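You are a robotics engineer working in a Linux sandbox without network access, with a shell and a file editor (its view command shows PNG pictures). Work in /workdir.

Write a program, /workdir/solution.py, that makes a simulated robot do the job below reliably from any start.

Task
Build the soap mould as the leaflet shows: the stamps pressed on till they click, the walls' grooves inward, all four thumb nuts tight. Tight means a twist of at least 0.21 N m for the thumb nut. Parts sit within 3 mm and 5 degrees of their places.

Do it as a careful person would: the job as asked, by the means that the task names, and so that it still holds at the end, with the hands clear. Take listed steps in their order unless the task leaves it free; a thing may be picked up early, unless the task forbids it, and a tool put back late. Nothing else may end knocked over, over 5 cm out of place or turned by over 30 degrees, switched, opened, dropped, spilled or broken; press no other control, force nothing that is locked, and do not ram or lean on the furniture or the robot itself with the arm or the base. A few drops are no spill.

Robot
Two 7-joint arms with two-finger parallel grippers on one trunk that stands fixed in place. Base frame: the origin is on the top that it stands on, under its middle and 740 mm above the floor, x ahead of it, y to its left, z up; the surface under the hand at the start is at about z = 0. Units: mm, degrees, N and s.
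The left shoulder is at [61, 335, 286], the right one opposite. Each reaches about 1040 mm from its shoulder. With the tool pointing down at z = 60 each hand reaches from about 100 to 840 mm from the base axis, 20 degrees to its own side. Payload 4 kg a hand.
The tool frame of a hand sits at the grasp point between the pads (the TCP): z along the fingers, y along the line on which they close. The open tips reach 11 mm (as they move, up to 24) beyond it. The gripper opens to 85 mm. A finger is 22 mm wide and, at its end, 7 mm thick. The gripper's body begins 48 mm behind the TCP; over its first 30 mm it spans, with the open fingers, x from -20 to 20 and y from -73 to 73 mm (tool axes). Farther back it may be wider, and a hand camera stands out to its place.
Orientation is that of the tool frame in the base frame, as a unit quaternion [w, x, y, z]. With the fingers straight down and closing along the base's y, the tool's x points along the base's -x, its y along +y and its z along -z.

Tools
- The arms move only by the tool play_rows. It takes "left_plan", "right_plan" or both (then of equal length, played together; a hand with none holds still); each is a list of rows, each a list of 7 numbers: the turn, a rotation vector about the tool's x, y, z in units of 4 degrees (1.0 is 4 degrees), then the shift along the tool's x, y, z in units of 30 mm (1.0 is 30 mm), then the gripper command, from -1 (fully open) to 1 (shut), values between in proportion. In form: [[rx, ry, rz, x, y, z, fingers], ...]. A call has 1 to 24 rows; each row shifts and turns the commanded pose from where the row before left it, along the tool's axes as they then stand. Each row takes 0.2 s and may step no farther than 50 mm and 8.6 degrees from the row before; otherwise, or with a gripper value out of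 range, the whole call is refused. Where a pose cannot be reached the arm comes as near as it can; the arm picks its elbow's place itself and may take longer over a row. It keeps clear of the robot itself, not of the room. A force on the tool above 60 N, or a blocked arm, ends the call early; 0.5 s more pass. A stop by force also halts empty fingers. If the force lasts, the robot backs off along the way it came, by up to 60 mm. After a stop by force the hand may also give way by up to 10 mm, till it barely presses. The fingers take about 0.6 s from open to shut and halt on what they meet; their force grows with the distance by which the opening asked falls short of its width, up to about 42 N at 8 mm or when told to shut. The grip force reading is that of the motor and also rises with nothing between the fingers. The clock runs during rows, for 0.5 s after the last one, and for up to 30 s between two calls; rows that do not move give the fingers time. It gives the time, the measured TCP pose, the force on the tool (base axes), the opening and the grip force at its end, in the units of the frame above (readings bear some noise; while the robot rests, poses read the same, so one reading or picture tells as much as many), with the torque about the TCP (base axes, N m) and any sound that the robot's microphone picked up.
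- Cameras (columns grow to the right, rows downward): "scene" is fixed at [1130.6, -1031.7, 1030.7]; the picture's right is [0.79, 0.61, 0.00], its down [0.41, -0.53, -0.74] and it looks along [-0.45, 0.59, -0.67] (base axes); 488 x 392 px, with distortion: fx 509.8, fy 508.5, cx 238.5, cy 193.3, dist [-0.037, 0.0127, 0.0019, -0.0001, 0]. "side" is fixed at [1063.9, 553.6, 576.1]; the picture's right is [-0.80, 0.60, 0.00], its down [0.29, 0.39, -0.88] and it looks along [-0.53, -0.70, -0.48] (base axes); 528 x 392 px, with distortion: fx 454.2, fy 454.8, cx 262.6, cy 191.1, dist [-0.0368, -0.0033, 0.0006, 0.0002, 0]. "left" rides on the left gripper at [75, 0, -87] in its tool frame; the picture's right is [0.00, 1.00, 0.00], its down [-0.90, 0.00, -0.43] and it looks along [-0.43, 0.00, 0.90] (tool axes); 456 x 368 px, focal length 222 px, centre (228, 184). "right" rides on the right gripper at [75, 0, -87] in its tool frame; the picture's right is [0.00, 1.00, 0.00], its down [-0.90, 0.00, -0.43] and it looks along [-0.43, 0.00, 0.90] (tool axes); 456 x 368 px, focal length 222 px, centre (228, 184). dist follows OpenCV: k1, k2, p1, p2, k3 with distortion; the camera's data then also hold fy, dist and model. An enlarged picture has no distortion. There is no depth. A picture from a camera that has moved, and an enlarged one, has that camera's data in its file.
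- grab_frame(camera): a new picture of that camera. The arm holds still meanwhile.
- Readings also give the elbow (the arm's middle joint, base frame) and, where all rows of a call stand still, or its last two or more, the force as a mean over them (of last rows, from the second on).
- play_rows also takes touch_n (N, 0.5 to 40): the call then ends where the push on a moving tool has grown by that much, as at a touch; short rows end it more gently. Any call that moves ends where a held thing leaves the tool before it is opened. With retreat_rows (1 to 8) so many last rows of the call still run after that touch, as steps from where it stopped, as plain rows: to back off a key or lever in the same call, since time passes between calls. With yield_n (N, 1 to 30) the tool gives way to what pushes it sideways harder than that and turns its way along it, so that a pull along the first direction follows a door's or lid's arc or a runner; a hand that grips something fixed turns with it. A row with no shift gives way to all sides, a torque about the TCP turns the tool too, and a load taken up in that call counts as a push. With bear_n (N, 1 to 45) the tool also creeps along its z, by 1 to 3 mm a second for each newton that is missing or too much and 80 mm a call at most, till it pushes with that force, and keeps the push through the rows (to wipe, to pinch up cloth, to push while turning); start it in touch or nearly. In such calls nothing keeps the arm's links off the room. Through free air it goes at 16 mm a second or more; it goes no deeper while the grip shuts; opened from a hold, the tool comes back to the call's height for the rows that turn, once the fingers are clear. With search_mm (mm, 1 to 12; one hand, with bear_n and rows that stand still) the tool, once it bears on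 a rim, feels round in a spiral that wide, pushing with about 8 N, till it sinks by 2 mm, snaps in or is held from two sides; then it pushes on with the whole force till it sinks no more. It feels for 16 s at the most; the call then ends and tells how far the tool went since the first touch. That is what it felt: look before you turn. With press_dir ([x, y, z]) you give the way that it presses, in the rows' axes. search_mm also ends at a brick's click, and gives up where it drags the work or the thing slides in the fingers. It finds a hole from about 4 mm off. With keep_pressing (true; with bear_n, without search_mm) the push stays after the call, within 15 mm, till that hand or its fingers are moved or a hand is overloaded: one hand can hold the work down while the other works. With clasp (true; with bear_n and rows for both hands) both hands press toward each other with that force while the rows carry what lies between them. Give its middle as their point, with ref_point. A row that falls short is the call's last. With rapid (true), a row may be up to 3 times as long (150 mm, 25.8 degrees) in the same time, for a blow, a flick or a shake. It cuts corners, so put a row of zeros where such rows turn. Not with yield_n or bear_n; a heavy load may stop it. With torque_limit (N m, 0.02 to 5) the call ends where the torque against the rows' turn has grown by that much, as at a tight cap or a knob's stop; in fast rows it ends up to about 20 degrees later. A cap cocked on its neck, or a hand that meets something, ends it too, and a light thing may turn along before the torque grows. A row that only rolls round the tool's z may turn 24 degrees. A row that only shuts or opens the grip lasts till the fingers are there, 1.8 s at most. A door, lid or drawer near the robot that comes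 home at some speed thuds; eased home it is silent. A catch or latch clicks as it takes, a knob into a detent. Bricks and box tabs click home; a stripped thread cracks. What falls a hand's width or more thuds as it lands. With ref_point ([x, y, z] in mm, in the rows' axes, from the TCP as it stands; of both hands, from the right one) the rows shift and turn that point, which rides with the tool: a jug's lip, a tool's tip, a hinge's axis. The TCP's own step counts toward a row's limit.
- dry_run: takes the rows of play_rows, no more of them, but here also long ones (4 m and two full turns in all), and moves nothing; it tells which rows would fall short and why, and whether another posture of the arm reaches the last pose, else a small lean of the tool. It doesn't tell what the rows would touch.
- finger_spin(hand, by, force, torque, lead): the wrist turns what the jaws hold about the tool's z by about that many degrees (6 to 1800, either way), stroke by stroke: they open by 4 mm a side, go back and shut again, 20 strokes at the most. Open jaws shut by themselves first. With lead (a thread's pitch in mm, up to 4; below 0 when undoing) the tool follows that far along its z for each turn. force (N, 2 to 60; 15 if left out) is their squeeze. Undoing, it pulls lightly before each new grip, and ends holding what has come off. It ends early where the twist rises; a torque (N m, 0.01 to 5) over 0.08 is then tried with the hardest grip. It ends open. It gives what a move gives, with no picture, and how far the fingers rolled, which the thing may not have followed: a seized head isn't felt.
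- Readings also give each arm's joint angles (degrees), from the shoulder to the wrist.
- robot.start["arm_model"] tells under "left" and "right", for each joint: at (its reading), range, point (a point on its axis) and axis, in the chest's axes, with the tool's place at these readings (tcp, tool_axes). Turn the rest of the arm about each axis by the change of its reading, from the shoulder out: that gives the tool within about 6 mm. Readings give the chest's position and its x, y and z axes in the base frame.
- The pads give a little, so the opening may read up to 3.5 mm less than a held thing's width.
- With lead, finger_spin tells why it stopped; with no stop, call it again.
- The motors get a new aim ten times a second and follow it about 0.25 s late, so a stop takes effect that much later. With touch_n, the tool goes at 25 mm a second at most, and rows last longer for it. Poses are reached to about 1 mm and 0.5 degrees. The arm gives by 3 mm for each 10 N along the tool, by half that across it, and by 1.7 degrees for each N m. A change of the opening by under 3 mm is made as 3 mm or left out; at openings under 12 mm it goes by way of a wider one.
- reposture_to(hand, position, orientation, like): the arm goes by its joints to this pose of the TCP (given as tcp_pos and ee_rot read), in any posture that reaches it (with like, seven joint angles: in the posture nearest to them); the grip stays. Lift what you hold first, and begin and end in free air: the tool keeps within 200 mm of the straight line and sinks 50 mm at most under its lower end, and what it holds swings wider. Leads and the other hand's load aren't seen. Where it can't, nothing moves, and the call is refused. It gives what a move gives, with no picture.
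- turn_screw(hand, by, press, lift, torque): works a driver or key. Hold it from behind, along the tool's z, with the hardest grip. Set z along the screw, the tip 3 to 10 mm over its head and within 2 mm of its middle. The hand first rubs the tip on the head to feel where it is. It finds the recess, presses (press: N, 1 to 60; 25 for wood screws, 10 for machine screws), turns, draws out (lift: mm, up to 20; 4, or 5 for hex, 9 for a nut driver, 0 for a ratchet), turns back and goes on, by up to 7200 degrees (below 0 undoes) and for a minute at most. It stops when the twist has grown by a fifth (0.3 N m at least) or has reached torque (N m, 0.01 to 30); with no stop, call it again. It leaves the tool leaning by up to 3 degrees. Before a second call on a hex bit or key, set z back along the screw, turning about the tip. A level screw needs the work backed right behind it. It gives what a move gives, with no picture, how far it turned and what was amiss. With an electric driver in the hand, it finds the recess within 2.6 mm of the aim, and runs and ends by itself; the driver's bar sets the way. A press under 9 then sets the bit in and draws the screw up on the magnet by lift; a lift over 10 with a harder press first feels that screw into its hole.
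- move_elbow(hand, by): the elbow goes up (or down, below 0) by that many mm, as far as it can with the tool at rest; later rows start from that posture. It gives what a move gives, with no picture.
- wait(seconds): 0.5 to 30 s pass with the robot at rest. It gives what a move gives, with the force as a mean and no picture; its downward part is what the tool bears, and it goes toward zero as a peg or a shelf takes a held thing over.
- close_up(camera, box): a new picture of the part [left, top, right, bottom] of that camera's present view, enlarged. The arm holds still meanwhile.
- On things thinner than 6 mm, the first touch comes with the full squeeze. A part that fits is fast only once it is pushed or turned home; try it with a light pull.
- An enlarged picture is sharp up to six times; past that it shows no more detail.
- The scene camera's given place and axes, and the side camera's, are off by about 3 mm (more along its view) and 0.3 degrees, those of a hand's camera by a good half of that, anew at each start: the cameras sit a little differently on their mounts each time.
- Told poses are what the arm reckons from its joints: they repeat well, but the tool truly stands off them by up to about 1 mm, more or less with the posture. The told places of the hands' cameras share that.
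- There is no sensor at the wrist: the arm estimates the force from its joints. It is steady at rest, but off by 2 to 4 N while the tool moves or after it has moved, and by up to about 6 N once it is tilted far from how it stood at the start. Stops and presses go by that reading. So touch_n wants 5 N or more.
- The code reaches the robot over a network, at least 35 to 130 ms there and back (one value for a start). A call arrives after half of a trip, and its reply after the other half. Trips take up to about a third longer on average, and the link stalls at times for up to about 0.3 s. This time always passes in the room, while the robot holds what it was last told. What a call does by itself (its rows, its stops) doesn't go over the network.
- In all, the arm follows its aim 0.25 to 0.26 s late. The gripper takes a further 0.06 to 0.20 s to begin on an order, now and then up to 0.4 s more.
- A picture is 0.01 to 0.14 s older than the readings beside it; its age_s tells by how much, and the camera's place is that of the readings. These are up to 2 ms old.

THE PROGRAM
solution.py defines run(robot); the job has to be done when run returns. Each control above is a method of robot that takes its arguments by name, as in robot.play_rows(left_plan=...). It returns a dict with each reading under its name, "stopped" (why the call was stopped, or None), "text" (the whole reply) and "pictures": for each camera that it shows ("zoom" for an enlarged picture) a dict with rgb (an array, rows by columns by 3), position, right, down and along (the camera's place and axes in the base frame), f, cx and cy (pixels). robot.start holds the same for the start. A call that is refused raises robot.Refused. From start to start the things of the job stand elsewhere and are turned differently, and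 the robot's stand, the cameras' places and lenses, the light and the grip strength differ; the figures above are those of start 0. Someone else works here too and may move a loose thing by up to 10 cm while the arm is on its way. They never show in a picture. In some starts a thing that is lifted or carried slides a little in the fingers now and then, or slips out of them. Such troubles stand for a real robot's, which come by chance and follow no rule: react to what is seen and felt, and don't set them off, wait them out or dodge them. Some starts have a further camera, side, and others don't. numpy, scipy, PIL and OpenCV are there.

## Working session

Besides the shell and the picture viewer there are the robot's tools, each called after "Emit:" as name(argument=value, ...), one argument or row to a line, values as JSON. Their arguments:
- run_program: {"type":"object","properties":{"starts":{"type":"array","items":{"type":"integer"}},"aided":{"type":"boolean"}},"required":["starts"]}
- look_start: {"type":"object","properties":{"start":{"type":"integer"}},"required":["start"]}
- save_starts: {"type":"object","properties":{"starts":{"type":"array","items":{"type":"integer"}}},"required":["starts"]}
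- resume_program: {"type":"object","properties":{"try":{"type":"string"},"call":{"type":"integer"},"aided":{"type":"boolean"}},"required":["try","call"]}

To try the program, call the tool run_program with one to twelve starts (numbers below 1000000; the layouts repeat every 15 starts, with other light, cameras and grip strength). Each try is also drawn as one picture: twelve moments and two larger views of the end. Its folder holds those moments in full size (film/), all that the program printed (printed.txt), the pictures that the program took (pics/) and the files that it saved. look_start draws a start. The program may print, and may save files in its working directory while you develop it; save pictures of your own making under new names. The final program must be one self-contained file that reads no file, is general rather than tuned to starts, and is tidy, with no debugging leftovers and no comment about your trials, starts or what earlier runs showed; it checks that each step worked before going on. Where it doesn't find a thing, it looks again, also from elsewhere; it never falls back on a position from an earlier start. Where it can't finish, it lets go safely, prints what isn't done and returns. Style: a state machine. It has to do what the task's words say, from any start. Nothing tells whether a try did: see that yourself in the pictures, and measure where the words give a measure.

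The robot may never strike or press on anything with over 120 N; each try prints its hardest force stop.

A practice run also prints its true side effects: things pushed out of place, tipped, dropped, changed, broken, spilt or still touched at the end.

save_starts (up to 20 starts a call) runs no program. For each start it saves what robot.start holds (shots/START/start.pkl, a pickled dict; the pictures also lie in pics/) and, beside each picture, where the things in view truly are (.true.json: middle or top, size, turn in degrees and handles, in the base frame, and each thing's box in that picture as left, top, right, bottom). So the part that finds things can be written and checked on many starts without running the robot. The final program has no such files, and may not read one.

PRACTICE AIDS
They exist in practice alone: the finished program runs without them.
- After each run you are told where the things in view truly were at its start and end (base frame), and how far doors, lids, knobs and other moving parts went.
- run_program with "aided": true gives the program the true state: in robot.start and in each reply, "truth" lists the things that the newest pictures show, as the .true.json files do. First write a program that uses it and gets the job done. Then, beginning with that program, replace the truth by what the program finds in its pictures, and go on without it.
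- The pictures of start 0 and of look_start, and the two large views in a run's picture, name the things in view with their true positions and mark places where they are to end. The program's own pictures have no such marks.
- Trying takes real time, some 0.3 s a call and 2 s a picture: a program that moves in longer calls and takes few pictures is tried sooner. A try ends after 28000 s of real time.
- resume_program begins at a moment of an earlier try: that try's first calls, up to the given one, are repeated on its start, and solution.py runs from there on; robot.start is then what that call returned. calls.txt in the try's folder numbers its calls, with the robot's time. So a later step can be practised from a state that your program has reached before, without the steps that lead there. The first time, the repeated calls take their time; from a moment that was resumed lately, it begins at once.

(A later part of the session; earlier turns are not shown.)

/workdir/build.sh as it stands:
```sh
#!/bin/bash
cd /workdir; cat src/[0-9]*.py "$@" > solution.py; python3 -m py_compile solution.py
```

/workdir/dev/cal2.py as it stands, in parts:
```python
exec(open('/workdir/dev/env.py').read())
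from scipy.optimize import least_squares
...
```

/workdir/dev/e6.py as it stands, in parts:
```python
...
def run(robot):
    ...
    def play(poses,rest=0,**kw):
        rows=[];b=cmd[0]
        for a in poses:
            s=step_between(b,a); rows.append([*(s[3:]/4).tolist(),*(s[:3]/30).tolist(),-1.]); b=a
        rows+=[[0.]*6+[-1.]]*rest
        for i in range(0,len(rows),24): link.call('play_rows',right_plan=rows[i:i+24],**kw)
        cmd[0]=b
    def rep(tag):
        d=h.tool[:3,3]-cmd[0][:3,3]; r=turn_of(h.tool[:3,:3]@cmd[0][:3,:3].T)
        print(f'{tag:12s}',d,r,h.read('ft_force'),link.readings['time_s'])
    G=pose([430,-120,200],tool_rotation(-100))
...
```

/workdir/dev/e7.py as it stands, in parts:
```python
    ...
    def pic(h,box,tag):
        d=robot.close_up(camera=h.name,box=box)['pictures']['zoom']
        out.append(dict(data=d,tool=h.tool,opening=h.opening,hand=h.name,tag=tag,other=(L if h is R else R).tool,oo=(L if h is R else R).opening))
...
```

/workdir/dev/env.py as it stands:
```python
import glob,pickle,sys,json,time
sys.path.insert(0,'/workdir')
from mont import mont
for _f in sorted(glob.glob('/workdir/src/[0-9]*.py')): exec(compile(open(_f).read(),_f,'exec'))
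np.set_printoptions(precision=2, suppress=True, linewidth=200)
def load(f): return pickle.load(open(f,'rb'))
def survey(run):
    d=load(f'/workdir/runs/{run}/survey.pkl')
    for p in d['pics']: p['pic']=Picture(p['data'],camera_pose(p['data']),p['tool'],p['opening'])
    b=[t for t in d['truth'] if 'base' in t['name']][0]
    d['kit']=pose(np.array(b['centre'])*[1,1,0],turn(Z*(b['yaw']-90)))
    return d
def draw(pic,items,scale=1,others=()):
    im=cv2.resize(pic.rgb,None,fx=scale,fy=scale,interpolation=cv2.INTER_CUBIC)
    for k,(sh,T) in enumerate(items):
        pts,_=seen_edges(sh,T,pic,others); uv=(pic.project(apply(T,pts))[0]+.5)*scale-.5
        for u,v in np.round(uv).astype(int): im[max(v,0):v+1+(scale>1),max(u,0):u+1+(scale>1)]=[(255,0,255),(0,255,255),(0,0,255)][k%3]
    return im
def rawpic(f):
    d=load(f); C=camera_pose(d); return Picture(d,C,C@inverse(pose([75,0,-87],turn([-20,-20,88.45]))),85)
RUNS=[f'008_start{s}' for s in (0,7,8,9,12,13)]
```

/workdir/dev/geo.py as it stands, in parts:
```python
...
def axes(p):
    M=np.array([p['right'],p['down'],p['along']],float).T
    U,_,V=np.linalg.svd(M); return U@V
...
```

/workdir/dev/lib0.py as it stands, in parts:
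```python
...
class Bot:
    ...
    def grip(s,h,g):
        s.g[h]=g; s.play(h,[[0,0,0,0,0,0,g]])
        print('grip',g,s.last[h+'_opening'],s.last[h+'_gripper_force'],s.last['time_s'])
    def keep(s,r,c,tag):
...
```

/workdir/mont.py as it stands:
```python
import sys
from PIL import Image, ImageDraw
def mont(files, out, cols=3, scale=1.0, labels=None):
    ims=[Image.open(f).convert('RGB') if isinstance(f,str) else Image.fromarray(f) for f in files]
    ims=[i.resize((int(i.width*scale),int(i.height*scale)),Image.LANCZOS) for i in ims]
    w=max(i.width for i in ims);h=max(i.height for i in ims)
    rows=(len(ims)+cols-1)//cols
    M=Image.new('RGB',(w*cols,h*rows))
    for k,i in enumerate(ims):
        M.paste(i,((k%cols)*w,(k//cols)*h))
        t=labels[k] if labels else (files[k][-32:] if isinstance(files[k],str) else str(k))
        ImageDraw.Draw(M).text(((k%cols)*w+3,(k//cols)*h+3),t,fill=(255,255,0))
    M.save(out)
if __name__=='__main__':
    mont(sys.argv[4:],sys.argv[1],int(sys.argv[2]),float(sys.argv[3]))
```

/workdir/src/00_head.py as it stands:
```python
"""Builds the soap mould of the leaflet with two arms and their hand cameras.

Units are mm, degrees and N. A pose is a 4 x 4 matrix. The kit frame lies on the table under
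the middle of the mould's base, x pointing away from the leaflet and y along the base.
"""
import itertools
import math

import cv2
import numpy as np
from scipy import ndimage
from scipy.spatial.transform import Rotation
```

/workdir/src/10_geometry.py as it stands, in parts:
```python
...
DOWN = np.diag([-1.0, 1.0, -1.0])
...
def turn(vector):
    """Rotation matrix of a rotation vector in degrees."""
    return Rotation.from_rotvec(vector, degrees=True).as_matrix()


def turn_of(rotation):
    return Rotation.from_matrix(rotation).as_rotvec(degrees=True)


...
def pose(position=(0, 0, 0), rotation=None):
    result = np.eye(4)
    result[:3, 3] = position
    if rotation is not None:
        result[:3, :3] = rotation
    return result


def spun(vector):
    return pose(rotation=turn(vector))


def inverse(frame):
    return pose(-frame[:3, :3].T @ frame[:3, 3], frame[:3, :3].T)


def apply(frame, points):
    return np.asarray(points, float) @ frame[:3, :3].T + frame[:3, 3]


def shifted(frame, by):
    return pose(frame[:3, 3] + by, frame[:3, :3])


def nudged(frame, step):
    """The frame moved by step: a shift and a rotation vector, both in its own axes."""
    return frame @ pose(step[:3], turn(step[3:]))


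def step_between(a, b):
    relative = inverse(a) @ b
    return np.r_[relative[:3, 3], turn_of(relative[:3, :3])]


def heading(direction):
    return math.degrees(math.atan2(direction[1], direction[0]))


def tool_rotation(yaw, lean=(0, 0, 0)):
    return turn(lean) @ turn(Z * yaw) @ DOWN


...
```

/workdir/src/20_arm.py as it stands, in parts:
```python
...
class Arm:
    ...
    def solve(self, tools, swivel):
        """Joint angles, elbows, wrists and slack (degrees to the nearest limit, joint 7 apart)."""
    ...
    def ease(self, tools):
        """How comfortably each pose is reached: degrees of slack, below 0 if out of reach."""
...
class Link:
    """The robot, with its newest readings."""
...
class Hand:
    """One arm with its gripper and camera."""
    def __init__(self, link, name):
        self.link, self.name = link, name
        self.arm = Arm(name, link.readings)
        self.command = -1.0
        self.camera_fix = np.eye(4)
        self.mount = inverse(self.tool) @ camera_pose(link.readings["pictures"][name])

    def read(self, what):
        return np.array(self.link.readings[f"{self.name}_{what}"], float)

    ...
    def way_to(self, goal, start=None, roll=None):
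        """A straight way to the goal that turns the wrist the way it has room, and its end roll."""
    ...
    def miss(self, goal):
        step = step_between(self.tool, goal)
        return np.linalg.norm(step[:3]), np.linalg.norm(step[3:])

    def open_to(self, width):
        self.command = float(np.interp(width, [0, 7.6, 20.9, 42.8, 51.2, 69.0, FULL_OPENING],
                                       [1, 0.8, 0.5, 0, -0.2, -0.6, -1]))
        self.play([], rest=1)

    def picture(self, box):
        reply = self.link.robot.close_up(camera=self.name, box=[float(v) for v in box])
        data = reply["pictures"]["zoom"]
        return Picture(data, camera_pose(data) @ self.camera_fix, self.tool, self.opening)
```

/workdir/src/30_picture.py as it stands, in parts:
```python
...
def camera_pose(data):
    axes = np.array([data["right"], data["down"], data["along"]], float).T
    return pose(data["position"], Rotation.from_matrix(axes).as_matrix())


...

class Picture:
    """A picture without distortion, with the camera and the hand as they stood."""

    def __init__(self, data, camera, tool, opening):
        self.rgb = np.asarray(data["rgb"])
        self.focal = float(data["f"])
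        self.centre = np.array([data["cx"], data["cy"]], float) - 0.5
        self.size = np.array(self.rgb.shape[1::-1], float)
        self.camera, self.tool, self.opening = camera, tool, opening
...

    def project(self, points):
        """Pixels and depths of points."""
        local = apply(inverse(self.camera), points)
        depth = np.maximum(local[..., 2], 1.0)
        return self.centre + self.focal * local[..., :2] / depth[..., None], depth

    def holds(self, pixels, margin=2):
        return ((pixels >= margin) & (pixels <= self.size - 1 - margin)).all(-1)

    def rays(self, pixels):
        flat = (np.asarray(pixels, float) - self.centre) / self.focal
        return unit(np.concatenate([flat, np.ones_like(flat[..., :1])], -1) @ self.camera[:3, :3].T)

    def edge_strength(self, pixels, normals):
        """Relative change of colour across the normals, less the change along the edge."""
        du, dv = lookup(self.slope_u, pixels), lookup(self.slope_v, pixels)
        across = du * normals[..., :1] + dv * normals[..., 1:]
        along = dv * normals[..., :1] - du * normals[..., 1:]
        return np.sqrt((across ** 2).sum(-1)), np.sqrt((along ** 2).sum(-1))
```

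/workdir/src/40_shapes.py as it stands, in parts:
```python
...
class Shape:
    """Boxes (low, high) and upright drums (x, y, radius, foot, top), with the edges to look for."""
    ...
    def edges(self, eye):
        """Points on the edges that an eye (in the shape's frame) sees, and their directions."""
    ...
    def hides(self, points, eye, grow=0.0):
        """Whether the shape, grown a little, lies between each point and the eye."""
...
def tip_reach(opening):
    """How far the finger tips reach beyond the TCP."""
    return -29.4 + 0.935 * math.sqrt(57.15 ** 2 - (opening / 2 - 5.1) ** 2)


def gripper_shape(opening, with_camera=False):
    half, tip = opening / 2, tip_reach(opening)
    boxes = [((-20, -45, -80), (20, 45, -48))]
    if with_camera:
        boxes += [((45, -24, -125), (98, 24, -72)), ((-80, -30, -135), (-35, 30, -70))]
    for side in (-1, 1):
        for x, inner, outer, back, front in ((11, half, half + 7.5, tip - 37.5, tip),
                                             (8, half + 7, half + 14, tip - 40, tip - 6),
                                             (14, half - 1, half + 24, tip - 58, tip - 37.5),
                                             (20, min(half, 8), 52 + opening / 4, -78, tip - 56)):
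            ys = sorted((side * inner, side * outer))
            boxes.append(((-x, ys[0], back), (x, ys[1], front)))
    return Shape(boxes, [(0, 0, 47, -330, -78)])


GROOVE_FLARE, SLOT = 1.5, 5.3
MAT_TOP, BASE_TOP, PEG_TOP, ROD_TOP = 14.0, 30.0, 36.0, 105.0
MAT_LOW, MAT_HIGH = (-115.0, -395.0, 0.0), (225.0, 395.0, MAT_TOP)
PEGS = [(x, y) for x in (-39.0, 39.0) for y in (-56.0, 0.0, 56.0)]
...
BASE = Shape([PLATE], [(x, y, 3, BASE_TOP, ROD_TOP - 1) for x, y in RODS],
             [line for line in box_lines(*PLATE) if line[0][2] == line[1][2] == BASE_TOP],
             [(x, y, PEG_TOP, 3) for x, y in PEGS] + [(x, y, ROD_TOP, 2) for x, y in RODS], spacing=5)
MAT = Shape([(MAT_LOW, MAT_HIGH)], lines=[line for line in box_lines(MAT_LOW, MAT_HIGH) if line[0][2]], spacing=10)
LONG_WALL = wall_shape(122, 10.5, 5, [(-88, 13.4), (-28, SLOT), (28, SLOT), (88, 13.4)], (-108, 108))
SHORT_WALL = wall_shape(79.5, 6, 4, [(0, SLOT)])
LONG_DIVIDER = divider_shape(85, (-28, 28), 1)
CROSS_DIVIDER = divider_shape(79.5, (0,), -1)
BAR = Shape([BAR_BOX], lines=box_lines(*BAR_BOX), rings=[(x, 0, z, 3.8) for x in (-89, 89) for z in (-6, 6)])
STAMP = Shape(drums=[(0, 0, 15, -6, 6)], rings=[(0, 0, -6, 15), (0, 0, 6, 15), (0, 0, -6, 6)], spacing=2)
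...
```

View /workdir/v/a.png

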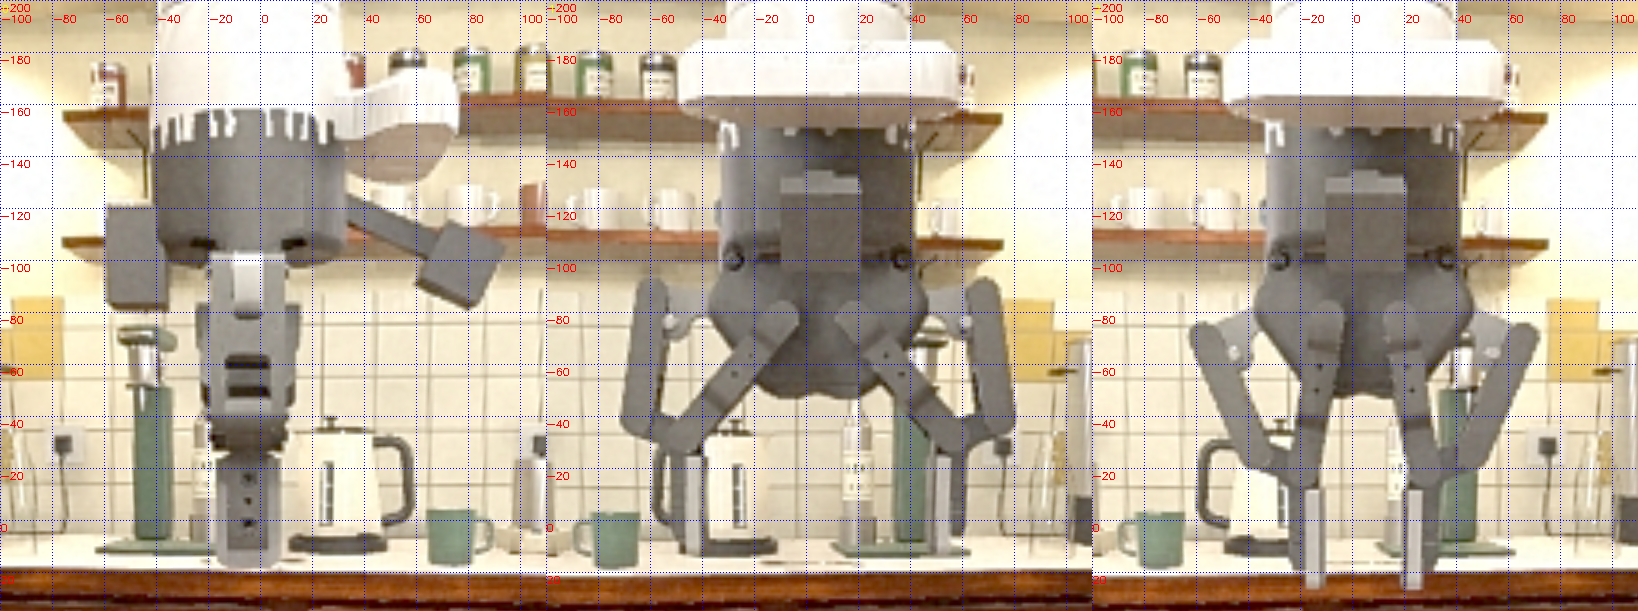

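```bash
cd /workdir && python3 - <<'E'
import re
s=open('src/40_shapes.py').read()
a=s.index('def gripper_shape'); b=s.index('GROOVE_FLARE, SLOT')
s=s[:a]+'''@functools.cache
def gripper_shape(opening, with_camera=False):
    half, tip = opening / 2, tip_reach(opening)
    boxes = [((-20, -45, -100), (20, 45, -48))]
    if with_camera:
        boxes += [((35, -14, -125), (99, 14, -82)), ((35, -47, -177), (82, 47, -130)), ((-56, -25, -123), (-31, 25, -82))]
    for side in (-1, 1):
        for x, inner, outer, back, front in ((11, half, half + 7, tip - 37.5, tip),
                                             (8, half + 7, half + 15, tip - 42, tip - 6),
                                             (15, half - 1, half + 35, tip - 60, tip - 39),
                                             (19, min(half, 8), 64 + opening / 8, -97, tip - 58)):
            ys = sorted((side * inner, side * outer))
            boxes.append(((-x, ys[0], back), (x, ys[1], front)))
    return Shape(boxes, [(0, 0, 38, -160, -98), (0, 0, 46, -330, -160)])


def pad_shape(opening):
    """The edges of the finger pads that the hand's own camera sees."""
    half, tip = opening / 2 + 0.13, tip_reach(opening) - 0.1
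    lines = []
    for side in (-1, 1):
        lines += [((11, side * (half + y), tip - 35), (11, side * (half + y), tip - 7)) for y in (0, 1.57, 6.64)]
        lines += [((-5, side * half, tip), (5, side * half, tip)),
                  ((-11, side * half, tip - 25), (-11, side * half, tip - 8)),
                  ((11, side * (half + 2), tip - 37.5), (11, side * (half + 6), tip - 37.5))]
    return Shape([((-1, -1, -50), (1, 1, -49))], lines=lines, spacing=1.5)


'''+s[b:]
s=s.replace("[(x, y, PEG_TOP, 3) for x, y in PEGS]","[(x, y, PEG_TOP, 2.75) for x, y in PEGS]")
open('src/40_shapes.py','w').write(s)
s=open('src/00_head.py').read().replace('import itertools','import functools\nimport itertools'); open('src/00_head.py','w').write(s)
E
cat > src/50_fitting.py <<'E'

# ---------------------------------------------------------------- fitting shapes to pictures

CLEAR_EDGE = 0.03


def seen_edges(shape, place, picture, others):
    """Edge points of a placed shape that the picture shows, in the shape's frame."""
    points, tangents = shape.edges(apply(inverse(place), picture.eye))
    seen = ~picture.misses(apply(place, points), others)
    return points[seen], tangents[seen]


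def edge_geometry(points, tangents, place, picture):
    """Pixels, edge normals, pixels per mm, and how a step of the shape or the camera moves each edge."""
    relative = inverse(picture.camera) @ place
    local = apply(relative, points)
    ray = local / local[:, 2:]
    plane = np.cross(ray, tangents @ relative[:3, :3].T)
    plane /= np.maximum(np.linalg.norm(plane[:, :2], axis=1, keepdims=True), 1e-9)
    scale = picture.focal / local[:, 2]
    pull = plane * scale[:, None]
    push = pull @ relative[:3, :3]
    jacobian = np.concatenate([push, np.radians(np.cross(points, push)), -pull, -np.radians(np.cross(local, pull))], 1)
    return picture.centre + picture.focal * ray[:, :2], plane[:, :2], scale, jacobian


def nearest_edges(picture, pixels, normals, reach):
    """For each pixel the offset along its normal to the likeliest edge within reach, and its merit."""
    steps = np.arange(-math.ceil(reach.max()) - 1, math.ceil(reach.max()) + 2)
    sideways = normals[:, ::-1] * (1, -1)
    spots = pixels[:, None] + steps[:, None] * normals[:, None]
    across, along = np.mean([picture.edge_strength(spots + s * sideways[:, None], normals[:, None])
                             for s in (-1.0, 1.0)], 0)
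    before, middle, after = across[:, :-2], across[:, 1:-1], across[:, 2:]
    strength = np.maximum(middle - along[:, 1:-1] - 0.004, 0)
    merit = strength / (strength + CLEAR_EDGE) * (middle >= before) * (middle > after)
    best = (merit * np.exp(-1.5 * (steps[1:-1] / reach[:, None]) ** 2)).argmax(1)
    pick = np.arange(len(best)), best
    between = 0.5 * (before - after)[pick] / np.minimum((before - 2 * middle + after)[pick], -1e-9)
    return steps[1:-1][best] + np.clip(between, -0.5, 0.5), merit[pick]


def match_edges(picture, points, tangents, place, span):
    """One row for each edge point: its jacobian (12), its offset, its weight and the reach searched."""
    pixels, normals, scale, jacobian = edge_geometry(points, tangents, place, picture)
    limit = np.clip(span * scale, 1.5, 40)
    offsets, merit = nearest_edges(picture, pixels, normals, limit)
    return np.column_stack([jacobian, offsets, merit / (1 + (0.3 * scale) ** 2), limit])


def robust_step(jacobian, rows, doubt, drift):
    """The step that best closes the offsets of matched edges, with little heed to stray matches."""
    offsets, merit, limit = rows[:, -3:].T
    prior, step = 1 / np.asarray(doubt, float) ** 2, np.zeros(len(doubt))
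    for width in (0.8, 0.5, 0.35):
        weight = merit / (1 + ((offsets - jacobian @ step) / (width * limit)) ** 2) ** 2
        step = np.linalg.solve(jacobian.T * weight @ jacobian + np.diag(prior),
                               jacobian.T @ (weight * offsets) - prior * drift)
    return step


def fit_edges(shape, start, pictures, others=(), reach=3.0, doubt=(5, 5, 5, 5, 5, 5), rounds=7):
    """Moves a shape till its edges lie on those in the pictures.

    doubt tells how far the start may be off, along and about the shape's axes.
    """
    place = start
    for count, span in enumerate(np.geomspace(reach, min(reach, 0.5), rounds)):
        if count in (0, rounds // 2):
            views = [(picture, *seen_edges(shape, place, picture, others)) for picture in pictures]
            views = [view for view in views if len(view[1])]
        if not views:
            break
        rows = np.concatenate([match_edges(*view, place, span) for view in views])
        place = nudged(place, robust_step(rows[:, :6], rows, doubt, step_between(start, place)))
    return place


def edge_support(shape, place, pictures, others=(), slack=0.4):
    """The share (0 to 1) of a placed shape's edges that the pictures bear out, and their number."""
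    marks = [np.zeros(0)]
    for picture in pictures:
        points, tangents = seen_edges(shape, place, picture, others)
        if len(points):
            pixels, normals, scale, _ = edge_geometry(points, tangents, place, picture)
            limit = np.maximum(slack * scale, 1.0)
            offsets, merit = nearest_edges(picture, pixels, normals, limit)
            marks.append(np.minimum(1.8 * merit, 1) * np.exp(-0.5 * (offsets / limit) ** 2))
    marks = np.concatenate(marks)
    return marks.sum() / (len(marks) + 5), len(marks)


def calibrate(lens, kit, base_pictures, finger_pictures):
    """Finds how a hand camera truly sits, from its own finger pads and the base. Gives the base's pose."""
    lens.mount = mean_pose([inverse(picture.reading) @ picture.told for picture in base_pictures + finger_pictures])
    pads, pad_slack, base = pad_shape(finger_pictures[0].opening), np.eye(4), kit
    doubt = (2, 2, 2, 0.2, 0.2, 0.2) + (0.1, 0.1, 0.1, 0.1, 0.1, 0.1) + (5, 5, 1, 0.1, 0.1, 2)
    lens.fix = find_pads(lens, pads, finger_pictures)
    for span in (4, 3, 2, 1.4, 1, 0.7, 0.5, 0.5):
        views = [(p, *pads.edges(lens.mount[:3, 3]), p.tool @ pad_slack, min(span, 0.7)) for p in finger_pictures]
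        views += [(p, *seen_edges(BASE, base, p, ()), base, span) for p in base_pictures]
        rows = [match_edges(*view) if len(view[1]) else np.zeros((0, 15)) for view in views]
        on_pad = np.concatenate([np.full((len(r), 1), i < len(finger_pictures)) for i, r in enumerate(rows)])
        rows = np.concatenate(rows)
        jacobian = np.column_stack([rows[:, 6:12], rows[:, :6] * on_pad, rows[:, :6] * ~on_pad])
        rows[:, 13] *= np.where(on_pad[:, 0], 1.0, 0.1)
        drift = np.r_[step_between(np.eye(4), lens.fix), step_between(np.eye(4), pad_slack), step_between(kit, base)]
        step = robust_step(jacobian, rows, doubt, drift)
        lens.fix, pad_slack, base = nudged(lens.fix, step[:6]), nudged(pad_slack, step[6:12]), nudged(base, step[12:])
    return base


def find_pads(lens, pads, pictures):
    """The shift of the camera under which the pads' edges fall best on those in the pictures."""
    lens.fix = np.eye(4)
    shifts = np.stack(np.meshgrid(*[np.arange(-6, 6.1, 0.4)] * 2, np.arange(-6, 6.1, 1.0)), -1).reshape(-1, 3)
    score = -0.05 * (shifts ** 2).sum(1)
    for picture in pictures:
        _, normals, _, _ = edge_geometry(pads.points, pads.tangents, picture.tool, picture)
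        points = apply(picture.tool, pads.points) - (shifts @ picture.camera[:3, :3].T)[:, None]
        across, _ = picture.edge_strength(picture.project(points)[0], normals)
        score += (across / (across + CLEAR_EDGE)).sum(1)
    return pose(shifts[score.argmax()])
E
python3 - <<'E'
s=open('/workdir/src/30_picture.py').read()
a=s.index('class Picture'); b=s.index('    def project')
s=s[:a]+'''class Lens:
    """How a hand camera sits: its told place on the tool, and the true place seen from the told one."""

    def __init__(self, mount):
        self.mount, self.fix = mount, np.eye(4)


class Picture:
    """A picture without distortion, with the camera and the hand as they stood."""

    def __init__(self, data, lens, reading, opening):
        self.rgb = np.asarray(data["rgb"])
        self.focal = float(data["f"])
        self.centre = np.array([data["cx"], data["cy"]], float) - 0.5
        self.size = np.array(self.rgb.shape[1::-1], float)
        self.told, self.lens, self.reading, self.opening = camera_pose(data), lens, reading, opening
        smooth = cv2.GaussianBlur(self.rgb.astype(np.float32), (0, 0), 0.9)
        level = cv2.GaussianBlur(smooth.mean(2), (0, 0), 4)[..., None] + 40
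        self.slope_u = cv2.Scharr(smooth, cv2.CV_32F, 1, 0, scale=1 / 32) / level
        self.slope_v = cv2.Scharr(smooth, cv2.CV_32F, 0, 1, scale=1 / 32) / level

    @property
    def camera(self):
        return self.told @ self.lens.fix

    @property
    def tool(self):
        """The tool's pose, which the camera's data give more finely than the arm's reading."""
        return self.told @ inverse(self.lens.mount)

    @property
    def eye(self):
        return self.camera[:3, 3]

'''+s[b:]
s=s.replace('''    def rays(self''','''    def misses(self, points, others=()):
        """Whether each point lies outside the picture, or behind the hand or one of the placed shapes."""
        missed = ~self.holds(self.project(points)[0], 4)
        for shape, place, grow in [(gripper_shape(round(self.opening)), self.tool, 1.0), *((*o, -0.5) for o in others)]:
            back = inverse(place)
            missed[~missed] = shape.hides(apply(back, points[~missed]), apply(back, self.eye), grow)
        return missed

    def rays(self''')
open('/workdir/src/30_picture.py','w').write(s)
s=open('/workdir/src/10_geometry.py').read()
s=s.replace('''def heading(''','''def mean_pose(frames):
    mean = np.mean(frames, 0)
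    return pose(mean[:3, 3], Rotation.from_matrix(mean[:3, :3]).as_matrix())


def heading(''')
open('/workdir/src/10_geometry.py','w').write(s)
s=open('/workdir/src/20_arm.py').read()
s=s.replace('''        self.camera_fix = np.eye(4)
        self.mount = inverse(self.tool) @ camera_pose(link.readings["pictures"][name])
''','''        self.lens = Lens(inverse(self.tool) @ camera_pose(link.readings["pictures"][name]))
''').replace('''        data = reply["pictures"]["zoom"]
        return Picture(data, camera_pose(data) @ self.camera_fix, self.tool, self.opening)''','''        return Picture(reply["pictures"]["zoom"], self.lens, self.tool, self.opening)''')
open('/workdir/src/20_arm.py','w').write(s)
s=open('/workdir/dev/env.py').read()
s=s.replace("    for p in d['pics']: p['pic']=Picture(p['data'],camera_pose(p['data']),p['tool'],p['opening'])","    d['lens']={n:Lens(m) for n,m in d['mount'].items()}\n    for p in d['pics']: p['pic']=Picture(p['data'],d['lens'][p['hand']],p['tool'],p['opening'])")
s=s.replace("return Picture(d,C,C@inverse(pose([75,0,-87],turn([-20,-20,88.45]))),85)","M=pose([75,0,-87],turn([-20,-20,88.45])); return Picture(d,Lens(M),C@inverse(M),85)")
open('/workdir/dev/env.py','w').write(s)
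E
cat > /tmp/a.py <<'E'
exec(open('/workdir/dev/env.py').read())
cal=load('dev/cal1.pkl')
for r in RUNS:
    d=survey(r)
    for n in('right','left'):
        ps=[p for p in d['pics'] if p['hand']==n]; t=time.time()
        K=calibrate(d['lens'][n],d['kit'],[p['pic'] for p in ps if p['tag']!='finger'],[p['pic'] for p in ps if p['tag']=='finger'])
        print(r,n,step_between(np.eye(4),d['lens'][n].fix),cal[r][n],step_between(d['kit'],K),round(time.time()-t,2))
G=load('runs/010_start14/g.pkl')
for p in G[4:]:
    M=pose([75.15,-.35,-87.5],turn([-20,-20,88.45])); L=Lens(M); pic=Picture(p['data'],L,p['tool'],p['opening'])
    pads=pad_shape(pic.opening); f=find_pads(L,pads,[pic]); print(pic.opening,f[:3,3],M[:3,:3]@f[:3,3])
E
python3 /tmp/a.py
```

```text
008_start0 right [ 1.27 -1.46  0.34  0.21  0.15 -0.07] [ 0.78 -1.34 -0.04  0.18  0.25 -0.16] [-0.23 -0.6   0.35 -0.01  0.01  0.26] 0.76
008_start0 left [-3.07  2.28 -2.71  0.09  0.11 -0.09] [-2.72  1.11 -2.85 -0.05  0.06 -0.28] [-1.89 -0.12  0.62  0.01  0.    0.29] 0.56
008_start7 right [ 1.29  0.4  -2.88  0.05 -0.22 -0.01] [ 0.46  0.27 -2.74  0.   -0.06  0.1 ] [-1.49  0.18  0.58 -0.   -0.    0.33] 0.55
008_start7 left [-2.93  1.11  0.91  0.03 -0.03 -0.03] [-2.52  1.01  1.01 -0.05 -0.07 -0.1 ] [-1.51 -0.23  0.57  0.01  0.    0.2 ] 0.58
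008_start8 right [ 1.01  0.44  2.37  0.32  0.08 -0.02] [ 1.18 -0.28  1.58  0.19  0.09  0.03] [-0.14 -0.09  0.29 -0.   -0.01 -0.24] 0.56
008_start8 left [-1.66 -0.78  0.2  -0.   -0.04  0.09] [-1.16 -0.59  0.3  -0.02 -0.06  0.15] [ 0.58  0.4   0.62  0.01 -0.   -0.19] 0.52
008_start9 right [ 0.31 -0.46 -0.02  0.1  -0.07 -0.18] [-0.31 -0.59  0.27  0.02  0.05 -0.19] [-0.1   0.16  0.75  0.01  0.    0.45] 0.55
008_start9 left [-1.14  2.82  0.86  0.02  0.05  0.  ] [-0.48  2.44  0.99 -0.05 -0.03  0.02] [-0.16 -0.21  0.91  0.01 -0.01  0.49] 0.51
008_start12 right [-0.08 -1.36  0.07 -0.03 -0.01  0.04] [ 0.14 -1.11  0.41 -0.04  0.01  0.05] [-1.06  0.13  0.55  0.01  0.01 -0.52] 0.53
008_start12 left [-2.87  0.23  0.95  0.08 -0.07  0.08] [-2.6   0.34  0.94  0.02 -0.08  0.11] [-0.7  -0.32  0.34 -0.    0.   -0.52] 0.52
008_start13 right [ 1.8   1.66 -0.76  0.04  0.03 -0.12] [ 1.39  1.44 -0.43 -0.07  0.11 -0.15] [0.05 0.68 0.65 0.01 0.01 0.32] 0.57
008_start13 left [-3.5  -0.66  0.67 -0.    0.05  0.03] [-2.8  -0.31  0.99 -0.02 -0.03 -0.09] [-0.49 -0.32  0.56  0.01  0.    0.25] 0.53
44.8 [ 1.6 -0.4  0. ] [0.36 1.6  0.17]
29.5 [1.6 0.  1. ] [-0.43  1.6   0.9 ]
20.9 [ 1.6 -0.4 -1. ] [ 0.79  1.6  -0.73]
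10.8 [ 1.6 -0.8 -1. ] [ 1.15  1.6  -0.56]
0.0 [ 0.8 -2.  -6. ] [ 4.39  0.8  -4.55]
```

```bash
cd /workdir
cat > /tmp/a.py <<'E'
exec(open('/workdir/dev/env.py').read())
ims=[]
for r in RUNS:
    d=survey(r)
    n='right'
    for n in('right','left'):
        ps=[p for p in d['pics'] if p['hand']==n]
        K=calibrate(d['lens'][n],d['kit'],[p['pic'] for p in ps if p['tag']!='finger'],[p['pic'] for p in ps if p['tag']=='finger'])
    pics=[p['pic'] for p in d['pics'] if p['tag'] not in('finger',)]
    out=[]
    for axis,sign in((0,-1),(0,1),(1,-1),(1,1)):
        # profile of edge strength against position and height
        e=(MAT_LOW if sign<0 else MAT_HIGH)[axis]
        cs=e+np.arange(-12,12.1,.25); t=np.linspace(-380,380,150) if axis==0 else np.linspace(-100,215,80)
        sc=np.zeros(len(cs))
        for pic in pics:
            P=np.zeros((len(cs),len(t),3)); P[...,axis]=cs[:,None]; P[...,1-axis]=t; P[...,2]=14
            tg=np.tile(np.eye(3)[1-axis],(len(t),1)); _,nm,_,_=edge_geometry(P[len(cs)//2],tg,K,pic)
            px=pic.project(apply(K,P))[0]; a,_=pic.edge_strength(px,nm); sc+=(a/(a+.05)*pic.holds(px)).sum(1)
        out.append(cs[sc.argmax()])
    print(r,out)
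E
python3 /tmp/a.py
```

```text
008_start0 [np.float64(-111.75), np.float64(216.75), np.float64(-389.5), np.float64(389.0)]
008_start7 [np.float64(-112.5), np.float64(215.75), np.float64(-388.0), np.float64(390.25)]
008_start8 [np.float64(-113.0), np.float64(215.5), np.float64(-388.5), np.float64(390.0)]
008_start9 [np.float64(-112.25), np.float64(215.5), np.float64(-399.5), np.float64(389.5)]
008_start12 [np.float64(-112.75), np.float64(215.5), np.float64(-389.5), np.float64(390.25)]
008_start13 [np.float64(-112.25), np.float64(216.25), np.float64(-387.75), np.float64(390.0)]
```

```bash
cd /workdir && sed -i 's/^MAT_LOW, MAT_HIGH = .*/MAT_LOW, MAT_HIGH = (-112.5, -389.5, 0.0), (216.0, 390.0, MAT_TOP)/' src/40_shapes.py && cat > dev/x1.py <<'E'
import pickle
np.set_printoptions(precision=2, suppress=True, linewidth=200)
class Ex:
    def __init__(s,robot,state=None):
        s.robot=robot; s.link=Link(robot); s.H={n:Hand(s.link,n) for n in('left','right')}; s.L,s.R=s.H['left'],s.H['right']; s.n=0
        s.park={n:pose([330,h.arm.side*620,350],tool_rotation(h.arm.side*130)) for n,h in s.H.items()}
        s.done=[]
    def go(s,h,T,**kw):
        way,end=h.way_to(T); r=h.play(way,**kw); m=h.miss(T)
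        if r['stopped'] or m[0]>3 or m[1]>2: print('  go',h.name,'miss',np.array(m),r['stopped'],h.read('ft_force'))
        return r
    def travel(s,h,T,z=260):
        t=h.tool
        if t[2,3]<z-5: s.go(h,shifted(t,Z*(z-t[2,3])))
        s.go(h,shifted(T,Z*max(0,z-T[2,3])))
        if T[2,3]<z: s.go(h,T)
    def snap(s,h,pts,pad=12):
        l=apply(inverse(h.tool@h.lens.mount),pts); uv=222.5*l[:,:2]/np.maximum(l[:,2:],10)+[228,184]
        lo=np.clip(uv.min(0)-pad,0,[456-76,368-62]); hi=np.clip(uv.max(0)+pad,lo+[76,62],[456,368])
        return h.picture([*lo,*hi])
    def show(s,pic,items,tag):
        im=cv2.resize(pic.rgb,None,fx=2,fy=2,interpolation=cv2.INTER_CUBIC)
        for sh,T in items:
            pts,_=seen_edges(sh,T,pic,[i for i in items if i[0] is not sh]); uv=(pic.project(apply(T,pts))[0]+.5)*2-.5
            for u,v in np.round(uv).astype(int): im[max(v,0):v+2,max(u,0):u+2]=(255,0,255)
        s.n+=1; cv2.imwrite(f'd{s.n:03d}_{tag}.png',im[...,::-1])
    def calib(s,h,kit):
        pics=[]
        for yaw in(0,h.arm.side*-90,h.arm.side*-180):
            R=tool_rotation(heading(kit[:3,0])+yaw); T=pose(apply(kit,[0,0,30])-R@(h.lens.mount[:3,3]+330*np.array([-.17,0,.985])),R)
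            s.go(h,T); pics.append(h.picture([76,0,380,245]))
        f=[h.picture(b) for b in([88,207,184,285],[272,207,368,285])]
        K=calibrate(h.lens,kit,pics,f); print(h.name,'fix',step_between(np.eye(4),h.lens.fix),step_between(kit,K)); h.kit=K
    def settle(s,h,T,tol=.35,arm=0):
        for i in range(5):
            e=step_between(h.tool,T); err=np.linalg.norm(e[:2])+abs(e[5])*arm/57.3
            if err<tol and abs(e[2])<1 and abs(e[3:]).max()<.3: break
            h.play([nudged(T,np.array([1,1,.3,.2,.2,.4])*a) for a in(1.5,-1.2,.8,-.5,.2,0)])
        print('  settle',i,e)
    def best(s,h,Ts): return Ts[int(np.argmax(h.arm.ease(np.array(Ts))))]
    def pick(s,h,shape,T,grasp,width,tag,rest_doubt=(5,5,2,2,2,3),alts=None,hgt=140):
        G=T@grasp
        s.travel(h,shifted(G,Z*hgt)); pic=s.snap(h,apply(T,shape.points))
        c=[fit_edges(shape,T@a,[pic],reach=4,doubt=rest_doubt) for a in (alts or [np.eye(4)])]
        sc=[edge_support(shape,t,[pic])[0] for t in c]; T2=c[int(np.argmax(sc))]; print(tag,'look',np.array(sc),step_between(T,T2)); s.show(pic,[(shape,T2)],tag+'_look')
        return T2
    def grip(s,h,G,width):
        h.open_to(width+16); s.go(h,shifted(G,Z*30)); s.go(h,G,touch_n=10); s.settle(h,G,.6); h.open_to(0); h.play([],rest=1)
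        print('  grip',h.opening,h.read('gripper_force'),h.read('ft_force')); s.go(h,shifted(h.tool,Z*60))
    def inhand(s,h,shape,rel,tag,doubt):
        pic=s.snap(h,apply(h.tool@rel,shape.points)); T=fit_edges(shape,pic.tool@rel,[pic],reach=2.5,doubt=doubt,rounds=9)
        r2=inverse(pic.tool)@T; print('  inhand',step_between(rel,r2),edge_support(shape,T,[pic]),h.opening); s.show(pic,[(shape,T)],tag+'_hand'); return r2
    def lookbase(s,h):
        pic=s.snap(h,apply(h.kit,BASE.points)); oth=[(sh,h.kit@T) for sh,T in s.done]
        K=fit_edges(BASE,h.kit,[pic],oth,reach=2.5,doubt=(2,2,.5,.1,.1,.5)); print('  base',step_between(h.kit,K),edge_support(BASE,K,[pic],oth)); return K,pic
    def rep(s,h,r,tag,K,rel): 
        P=inverse(K)@h.tool@rel; print('  ',tag,P[:3,3],turn_of(P[:3,:3]),h.read('ft_force'),h.read('torque'),r['stopped'],{k:v for k,v in r.items() if 'sound' in k or 'heard' in k})
def tr(t,yaw=0): return pose(t['centre'],turn(Z*(t['yaw']+yaw)))
def top_grasp(top,depth,width,yaw=0,x=0): return pose([x,0,top-depth+tip_reach(width)],turn(Z*yaw)@np.diag([1.,-1,-1]))
def run(robot):
    s=Ex(robot); L,R=s.L,s.R; TR=robot.start['truth']
    base=[t for t in TR if 'base' in t['name']][0]; kit=pose(np.array(base['centre'])*[1,1,0],turn(Z*(base['yaw']-90)))
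    s.travel(R,s.park['right'],350); s.travel(L,pose([450,100,400],DOWN),400); s.calib(L,kit); s.travel(L,s.park['left'],350); s.calib(R,kit)
    h=R
    stamps=[t for t in TR if 'stamp' in t['name'] and t['tilt']==0 and t['centre'][1]>-400]
    for t,peg,off in zip(stamps,PEGS,(0,1.,2.,3.)):
        T=s.pick(h,STAMP,pose(t['centre'],turn(Z*90)),top_grasp(6,10,30),30,'stamp',(5,5,2,1,1,.01))
        g=top_grasp(6,10,30); T=pose(T[:3,3],turn(Z*90)); s.grip(h,T@g,30)
        goal=pose([*peg,36],turn(Z*90))
        s.travel(h,shifted(h.kit@goal@g,Z*200),230); K,pic=s.lookbase(h)
        rel=s.inhand(h,STAMP,inverse(g),'stamp',(2,.2,2,.5,3,.01))
        G=K@shifted(goal,X*off)@inverse(rel)
        s.go(h,shifted(G,Z*10)); s.settle(h,shifted(G,Z*10)); s.rep(h,dict(stopped=0),'hover',K,rel)
        r=s.go(h,shifted(G,-Z*1),touch_n=6); s.rep(h,r,'touch',K,rel); print(r['text'][:0])
        for k in range(7):
            r=h.play([shifted(h.tool,-Z*2)]); s.rep(h,r,'push',K,rel)
            if 'click' in r['text']: print(r['text']); break
            if h.read('ft_force')[2]>42: break
        h.play([shifted(h.tool,Z*h.read('ft_force')[2]*.3)]); s.rep(h,r,'relax',K,rel); h.open_to(46); s.go(h,shifted(h.tool,Z*100))
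        pic=s.snap(h,apply(K@goal,STAMP.points)); T=fit_edges(STAMP,K@goal,[pic],reach=4); print('  ends',step_between(K@goal,T)); s.show(pic,[(STAMP,T)],'stamp_end'); s.done.append((STAMP,goal))
    flips=[np.eye(4),spun(Z*180)]
    def slab(h,name,shape,goals,top,depth,width,entry,x=0,dy=0):
        for t,goal in zip([t for t in TR if t['name']==name],goals):
            gs=[top_grasp(top,depth,width,y,x) for y in(0,180)]
            g=gs[int(np.argmax(h.arm.ease(np.array([tr(t)@g for g in gs]))))]
            T=s.pick(h,shape,tr(t),g,width,name[:7],(5,5,1,1,1,3),flips)
            g=gs[int(np.argmax(np.minimum(h.arm.ease(np.array([T@g for g in gs])),h.arm.ease(np.array([h.kit@goal@g for g in gs])))))]
            s.go(h,shifted(T@g,Z*140)); s.grip(h,T@g,width)
            s.travel(h,shifted(h.kit@goal@g,Z*230-goal[:3,3]*[.6,.6,0]),230); K,pic=s.lookbase(h); s.show(pic,[(BASE,K)]+[(sh,K@T) for sh,T in s.done],'base')
            rel=s.inhand(h,shape,inverse(g),name[:7],(2,.3,2,.5,2,.5))
            G=K@goal@inverse(rel)
            s.go(h,shifted(G,Z*100)); s.go(h,shifted(G,Z*(entry+3))); s.settle(h,shifted(G,Z*(entry+3)),arm=shape.high[0]); s.rep(h,dict(stopped=0),'hover',K,rel)
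            r=s.go(h,shifted(G,Z*max(entry-8,0)),touch_n=8); s.rep(h,r,'enter',K,rel)
            r=s.go(h,shifted(G,-Z*3),touch_n=10); s.rep(h,r,'down',K,rel)
            h.open_to(width+14); s.go(h,shifted(h.tool,Z*150)); s.done.append((shape,goal))
    slab(R,'long mould wall',LONG_WALL,[pose([86.5,0,52.5],turn(Z*90)),pose([-86.5,0,52.5],turn(Z*-90))],22.5,24,21,75)
    slab(R,'short mould wall',SHORT_WALL,[pose([0,88,52.5],turn(Z*180)),pose([0,-88,52.5])],22.5,20,12,45)
    s.travel(R,s.park['right'],350)
    slab(L,'long divider',LONG_DIVIDER,[pose([0,0,51],turn(Z*90))],21,18,4,45)
    slab(L,'cross divider',CROSS_DIVIDER,[pose([0,28,51]),pose([0,-28,51])],21,18,4,45,x=20)
    slab(L,'clamp bar',BAR,[pose([0,108,81]),pose([0,-108,81])],6,10,36,30)
    s.travel(L,shifted(L.kit@top_grasp(0,0,30,180),Z*300),300); K,pic=s.lookbase(L); s.show(pic,[(BASE,K)]+[(sh,K@T) for sh,T in s.done],'base')
    pickle.dump({n:(h.lens.mount,h.lens.fix,h.kit) for n,h in s.H.items()},open('cal.pkl','wb'))
E
./build.sh dev/x1.py
```

```text
(no output)
```

Emit:
run_program(
  starts=[14],
  aided=true,
)

```text
start 14: the program ran to its end; ended at 542 s after 394 calls; force stops 0; side effects: none; picture: runs/011_start14/film.png
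truly, at the start (base frame, mm): soap mould base middle [407.0, -69.0, 60.0], turned 83.0 degrees; long mould wall middle [360.0, -453.0, 37.0], turned 176.0 degrees; short mould wall middle [380.0, -299.0, 37.0], turned 173.0 degrees; long mould wall middle [387.0, -364.0, 37.0], turned 173.0 degrees; short mould wall middle [387.0, -244.0, 37.0], turned 173.0 degrees; long divider middle [431.0, 99.0, 35.0], turned 173.0 degrees; cross divider middle [436.0, 139.0, 35.0], turned 173.0 degrees; clamp bar middle [447.0, 228.0, 30.0], turned 173.0 degrees; cross divider middle [441.0, 179.0, 35.0], turned 173.0 degrees; clamp bar middle [455.0, 292.0, 30.0], turned 173.0 degrees; lavender soap stamp middle [400.0, -411.0, 20.0], turned -4.0 degrees; mint soap stamp middle [611.0, -309.0, 6.0], turned -124.0 degrees; honey soap stamp middle [611.0, -179.0, 20.0], turned 51.0 degrees; honey soap stamp middle [605.0, -60.0, 20.0], turned 34.0 degrees; mint soap stamp middle [587.0, -428.0, 15.0], turned -164.0 degrees; lavender soap stamp middle [505.0, -307.0, 20.0], turned 55.0 degrees
truly, at the end (base frame, mm): soap mould base middle [407.0, -69.0, 60.0], turned 83.0 degrees; long mould wall middle [493.0, -80.0, 55.0], turned 83.0 degrees; short mould wall middle [419.0, 19.0, 55.0], turned 173.0 degrees; long mould wall middle [321.0, -58.0, 55.0], turned -97.0 degrees; short mould wall middle [396.0, -156.0, 55.0], turned -7.0 degrees; long divider middle [408.0, -69.0, 53.0], turned 83.0 degrees; cross divider middle [411.0, -42.0, 53.0], turned -7.0 degrees; clamp bar middle [420.0, 37.0, 83.0], turned -7.0 degrees; cross divider middle [405.0, -98.0, 53.0], turned 173.0 degrees; clamp bar middle [394.0, -177.0, 83.0], turned 173.0 degrees; lavender soap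 stamp middle [400.0, -411.0, 20.0], turned -4.0 degrees; mint soap stamp middle [610.0, -311.0, 6.0], turned -129.0 degrees; honey soap stamp middle [368.0, -64.0, 38.0], turned 36.0 degrees; honey soap stamp middle [376.0, -8.0, 38.0], turned 29.0 degrees; mint soap stamp middle [587.0, -428.0, 15.0], turned -166.0 degrees; lavender soap stamp middle [438.0, -129.0, 39.0], turned 30.0 degrees
4   0.75  0.19  0.27  0.24]
  grip 4.1 44.4 [1.7 1.2 0.3]
  base [ 0.43  0.47  0.3  -0.02  0.01 -0.08] (np.float64(0.833370110939011), 254)
  inhand [-1.16  0.   -0.15 -0.    0.31 -0.05] (np.float64(0.8012051819630677), 63) 4.1
  settle 4 [ 0.74  0.08  0.2   0.18 -0.06  0.15]
   hover [  0.07 -27.79  98.77] [ 0.26  0.19 -0.3 ] [ 2.1  1.1 -0.1] [-0.15  0.27  0.03] 0 {}
   enter [  0.12 -28.03  88.03] [-0.4  -0.19  0.27] [2.2 0.9 0.7] [-0.15  0.16  0.23] None {}
  go left miss [4.42 0.55] stopped in row 1 (left hand): the force on the tool changed by as much as was asked; the commanded pose now lies on the row's line, as far along as the tool got [1.  1.3 2.7]
   down [  0.24 -28.17  52.59] [-0.1   0.51  0.15] [1.  1.3 2.7] [-0.1   0.11  0.09] stopped in row 1 (left hand): the force on the tool changed by as much as was asked; the commanded pose now lies on the row's line, as far along as the tool got {}
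clamp b look [0.89 0.89] [-1.29 -0.69 -1.14  0.04 -0.62 -0.24]
  settle 0 [ 0.56 -0.09  0.58  0.11 -0.05  0.02]
  grip 36.0 48.1 [1.5 0.1 0.4]
  base [ 0.53  0.65  0.03 -0.04 -0.03 -0.1 ] (np.float64(0.6342274276386974), 252)
  inhand [ 1.08  0.05  0.75 -0.    0.88 -0.01] (np.float64(0.7064851778822), 80) 36.0
  settle 4 [-0.46 -0.03 -0.29 -0.    0.13  0.33]
   hover [  0.06 108.05 114.4 ] [-0.01 -0.01 -0.36] [ 1.4  0.8 -1.5] [-0.12  0.12  0.01] 0 {}
   enter [  0.51 107.92 102.81] [-0.   -0.13  0.1 ] [1.7 0.7 0.2] [-0.17  0.14  0.2 ] None {}
  go left miss [4.62 0.16] None [2.4 2.2 6.4]
   down [  0.4  107.93  82.61] [-0.   -0.13  0.1 ] [2.4 2.2 6.4] [-0.21 -0.15  0.3 ] None {}
  go left miss [5.54 0.47] None [1.2 0.9 1.1]
clamp b look [0.84 0.84] [ -1.42  -0.37  -0.57  -0.73   0.03 179.74]
  settle 0 [ 0.27 -0.2  -0.99  0.17  0.1   0.15]
  grip 36.0 48.1 [ 1.4 -1.1 -0.1]
  base [ 0.35  0.08  0.19 -0.01 -0.   -0.06] (np.float64(0.6447103134042987), 206)
  inhand [-1.02 -0.04  0.48  0.01 -0.79 -0.14] (np.float64(0.7820718267477208), 82) 36.0
  settle 4 [ 0.39  1.02 -0.46  0.37  0.1  -0.08]
   hover [   0.32 -108.43  114.44] [-0.02 -0.11  0.15] [ 1.4  1.1 -0.7] [-0.33  0.2   0.06] 0 {}
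   enter [  -0.7  -108.14  103.34] [-0.03  0.12 -0.07] [ 1.   2.3 -0.5] [-0.31  0.06  0.08] None {}
  go left miss [4.31 0.26] None [-2.7  3.3  7.7]
   down [  -0.78 -108.02   82.24] [-0.25 -0.01 -0.07] [-2.7  3.3  7.7] [-0.22  0.27  0.08] None {}
  go left miss [5.22 0.36] None [ 1.6  1.9 -0.7]
  base [ 0.38  0.62  0.15 -0.   -0.05 -0.06] (np.float64(0.8369618979108108), 157)
```

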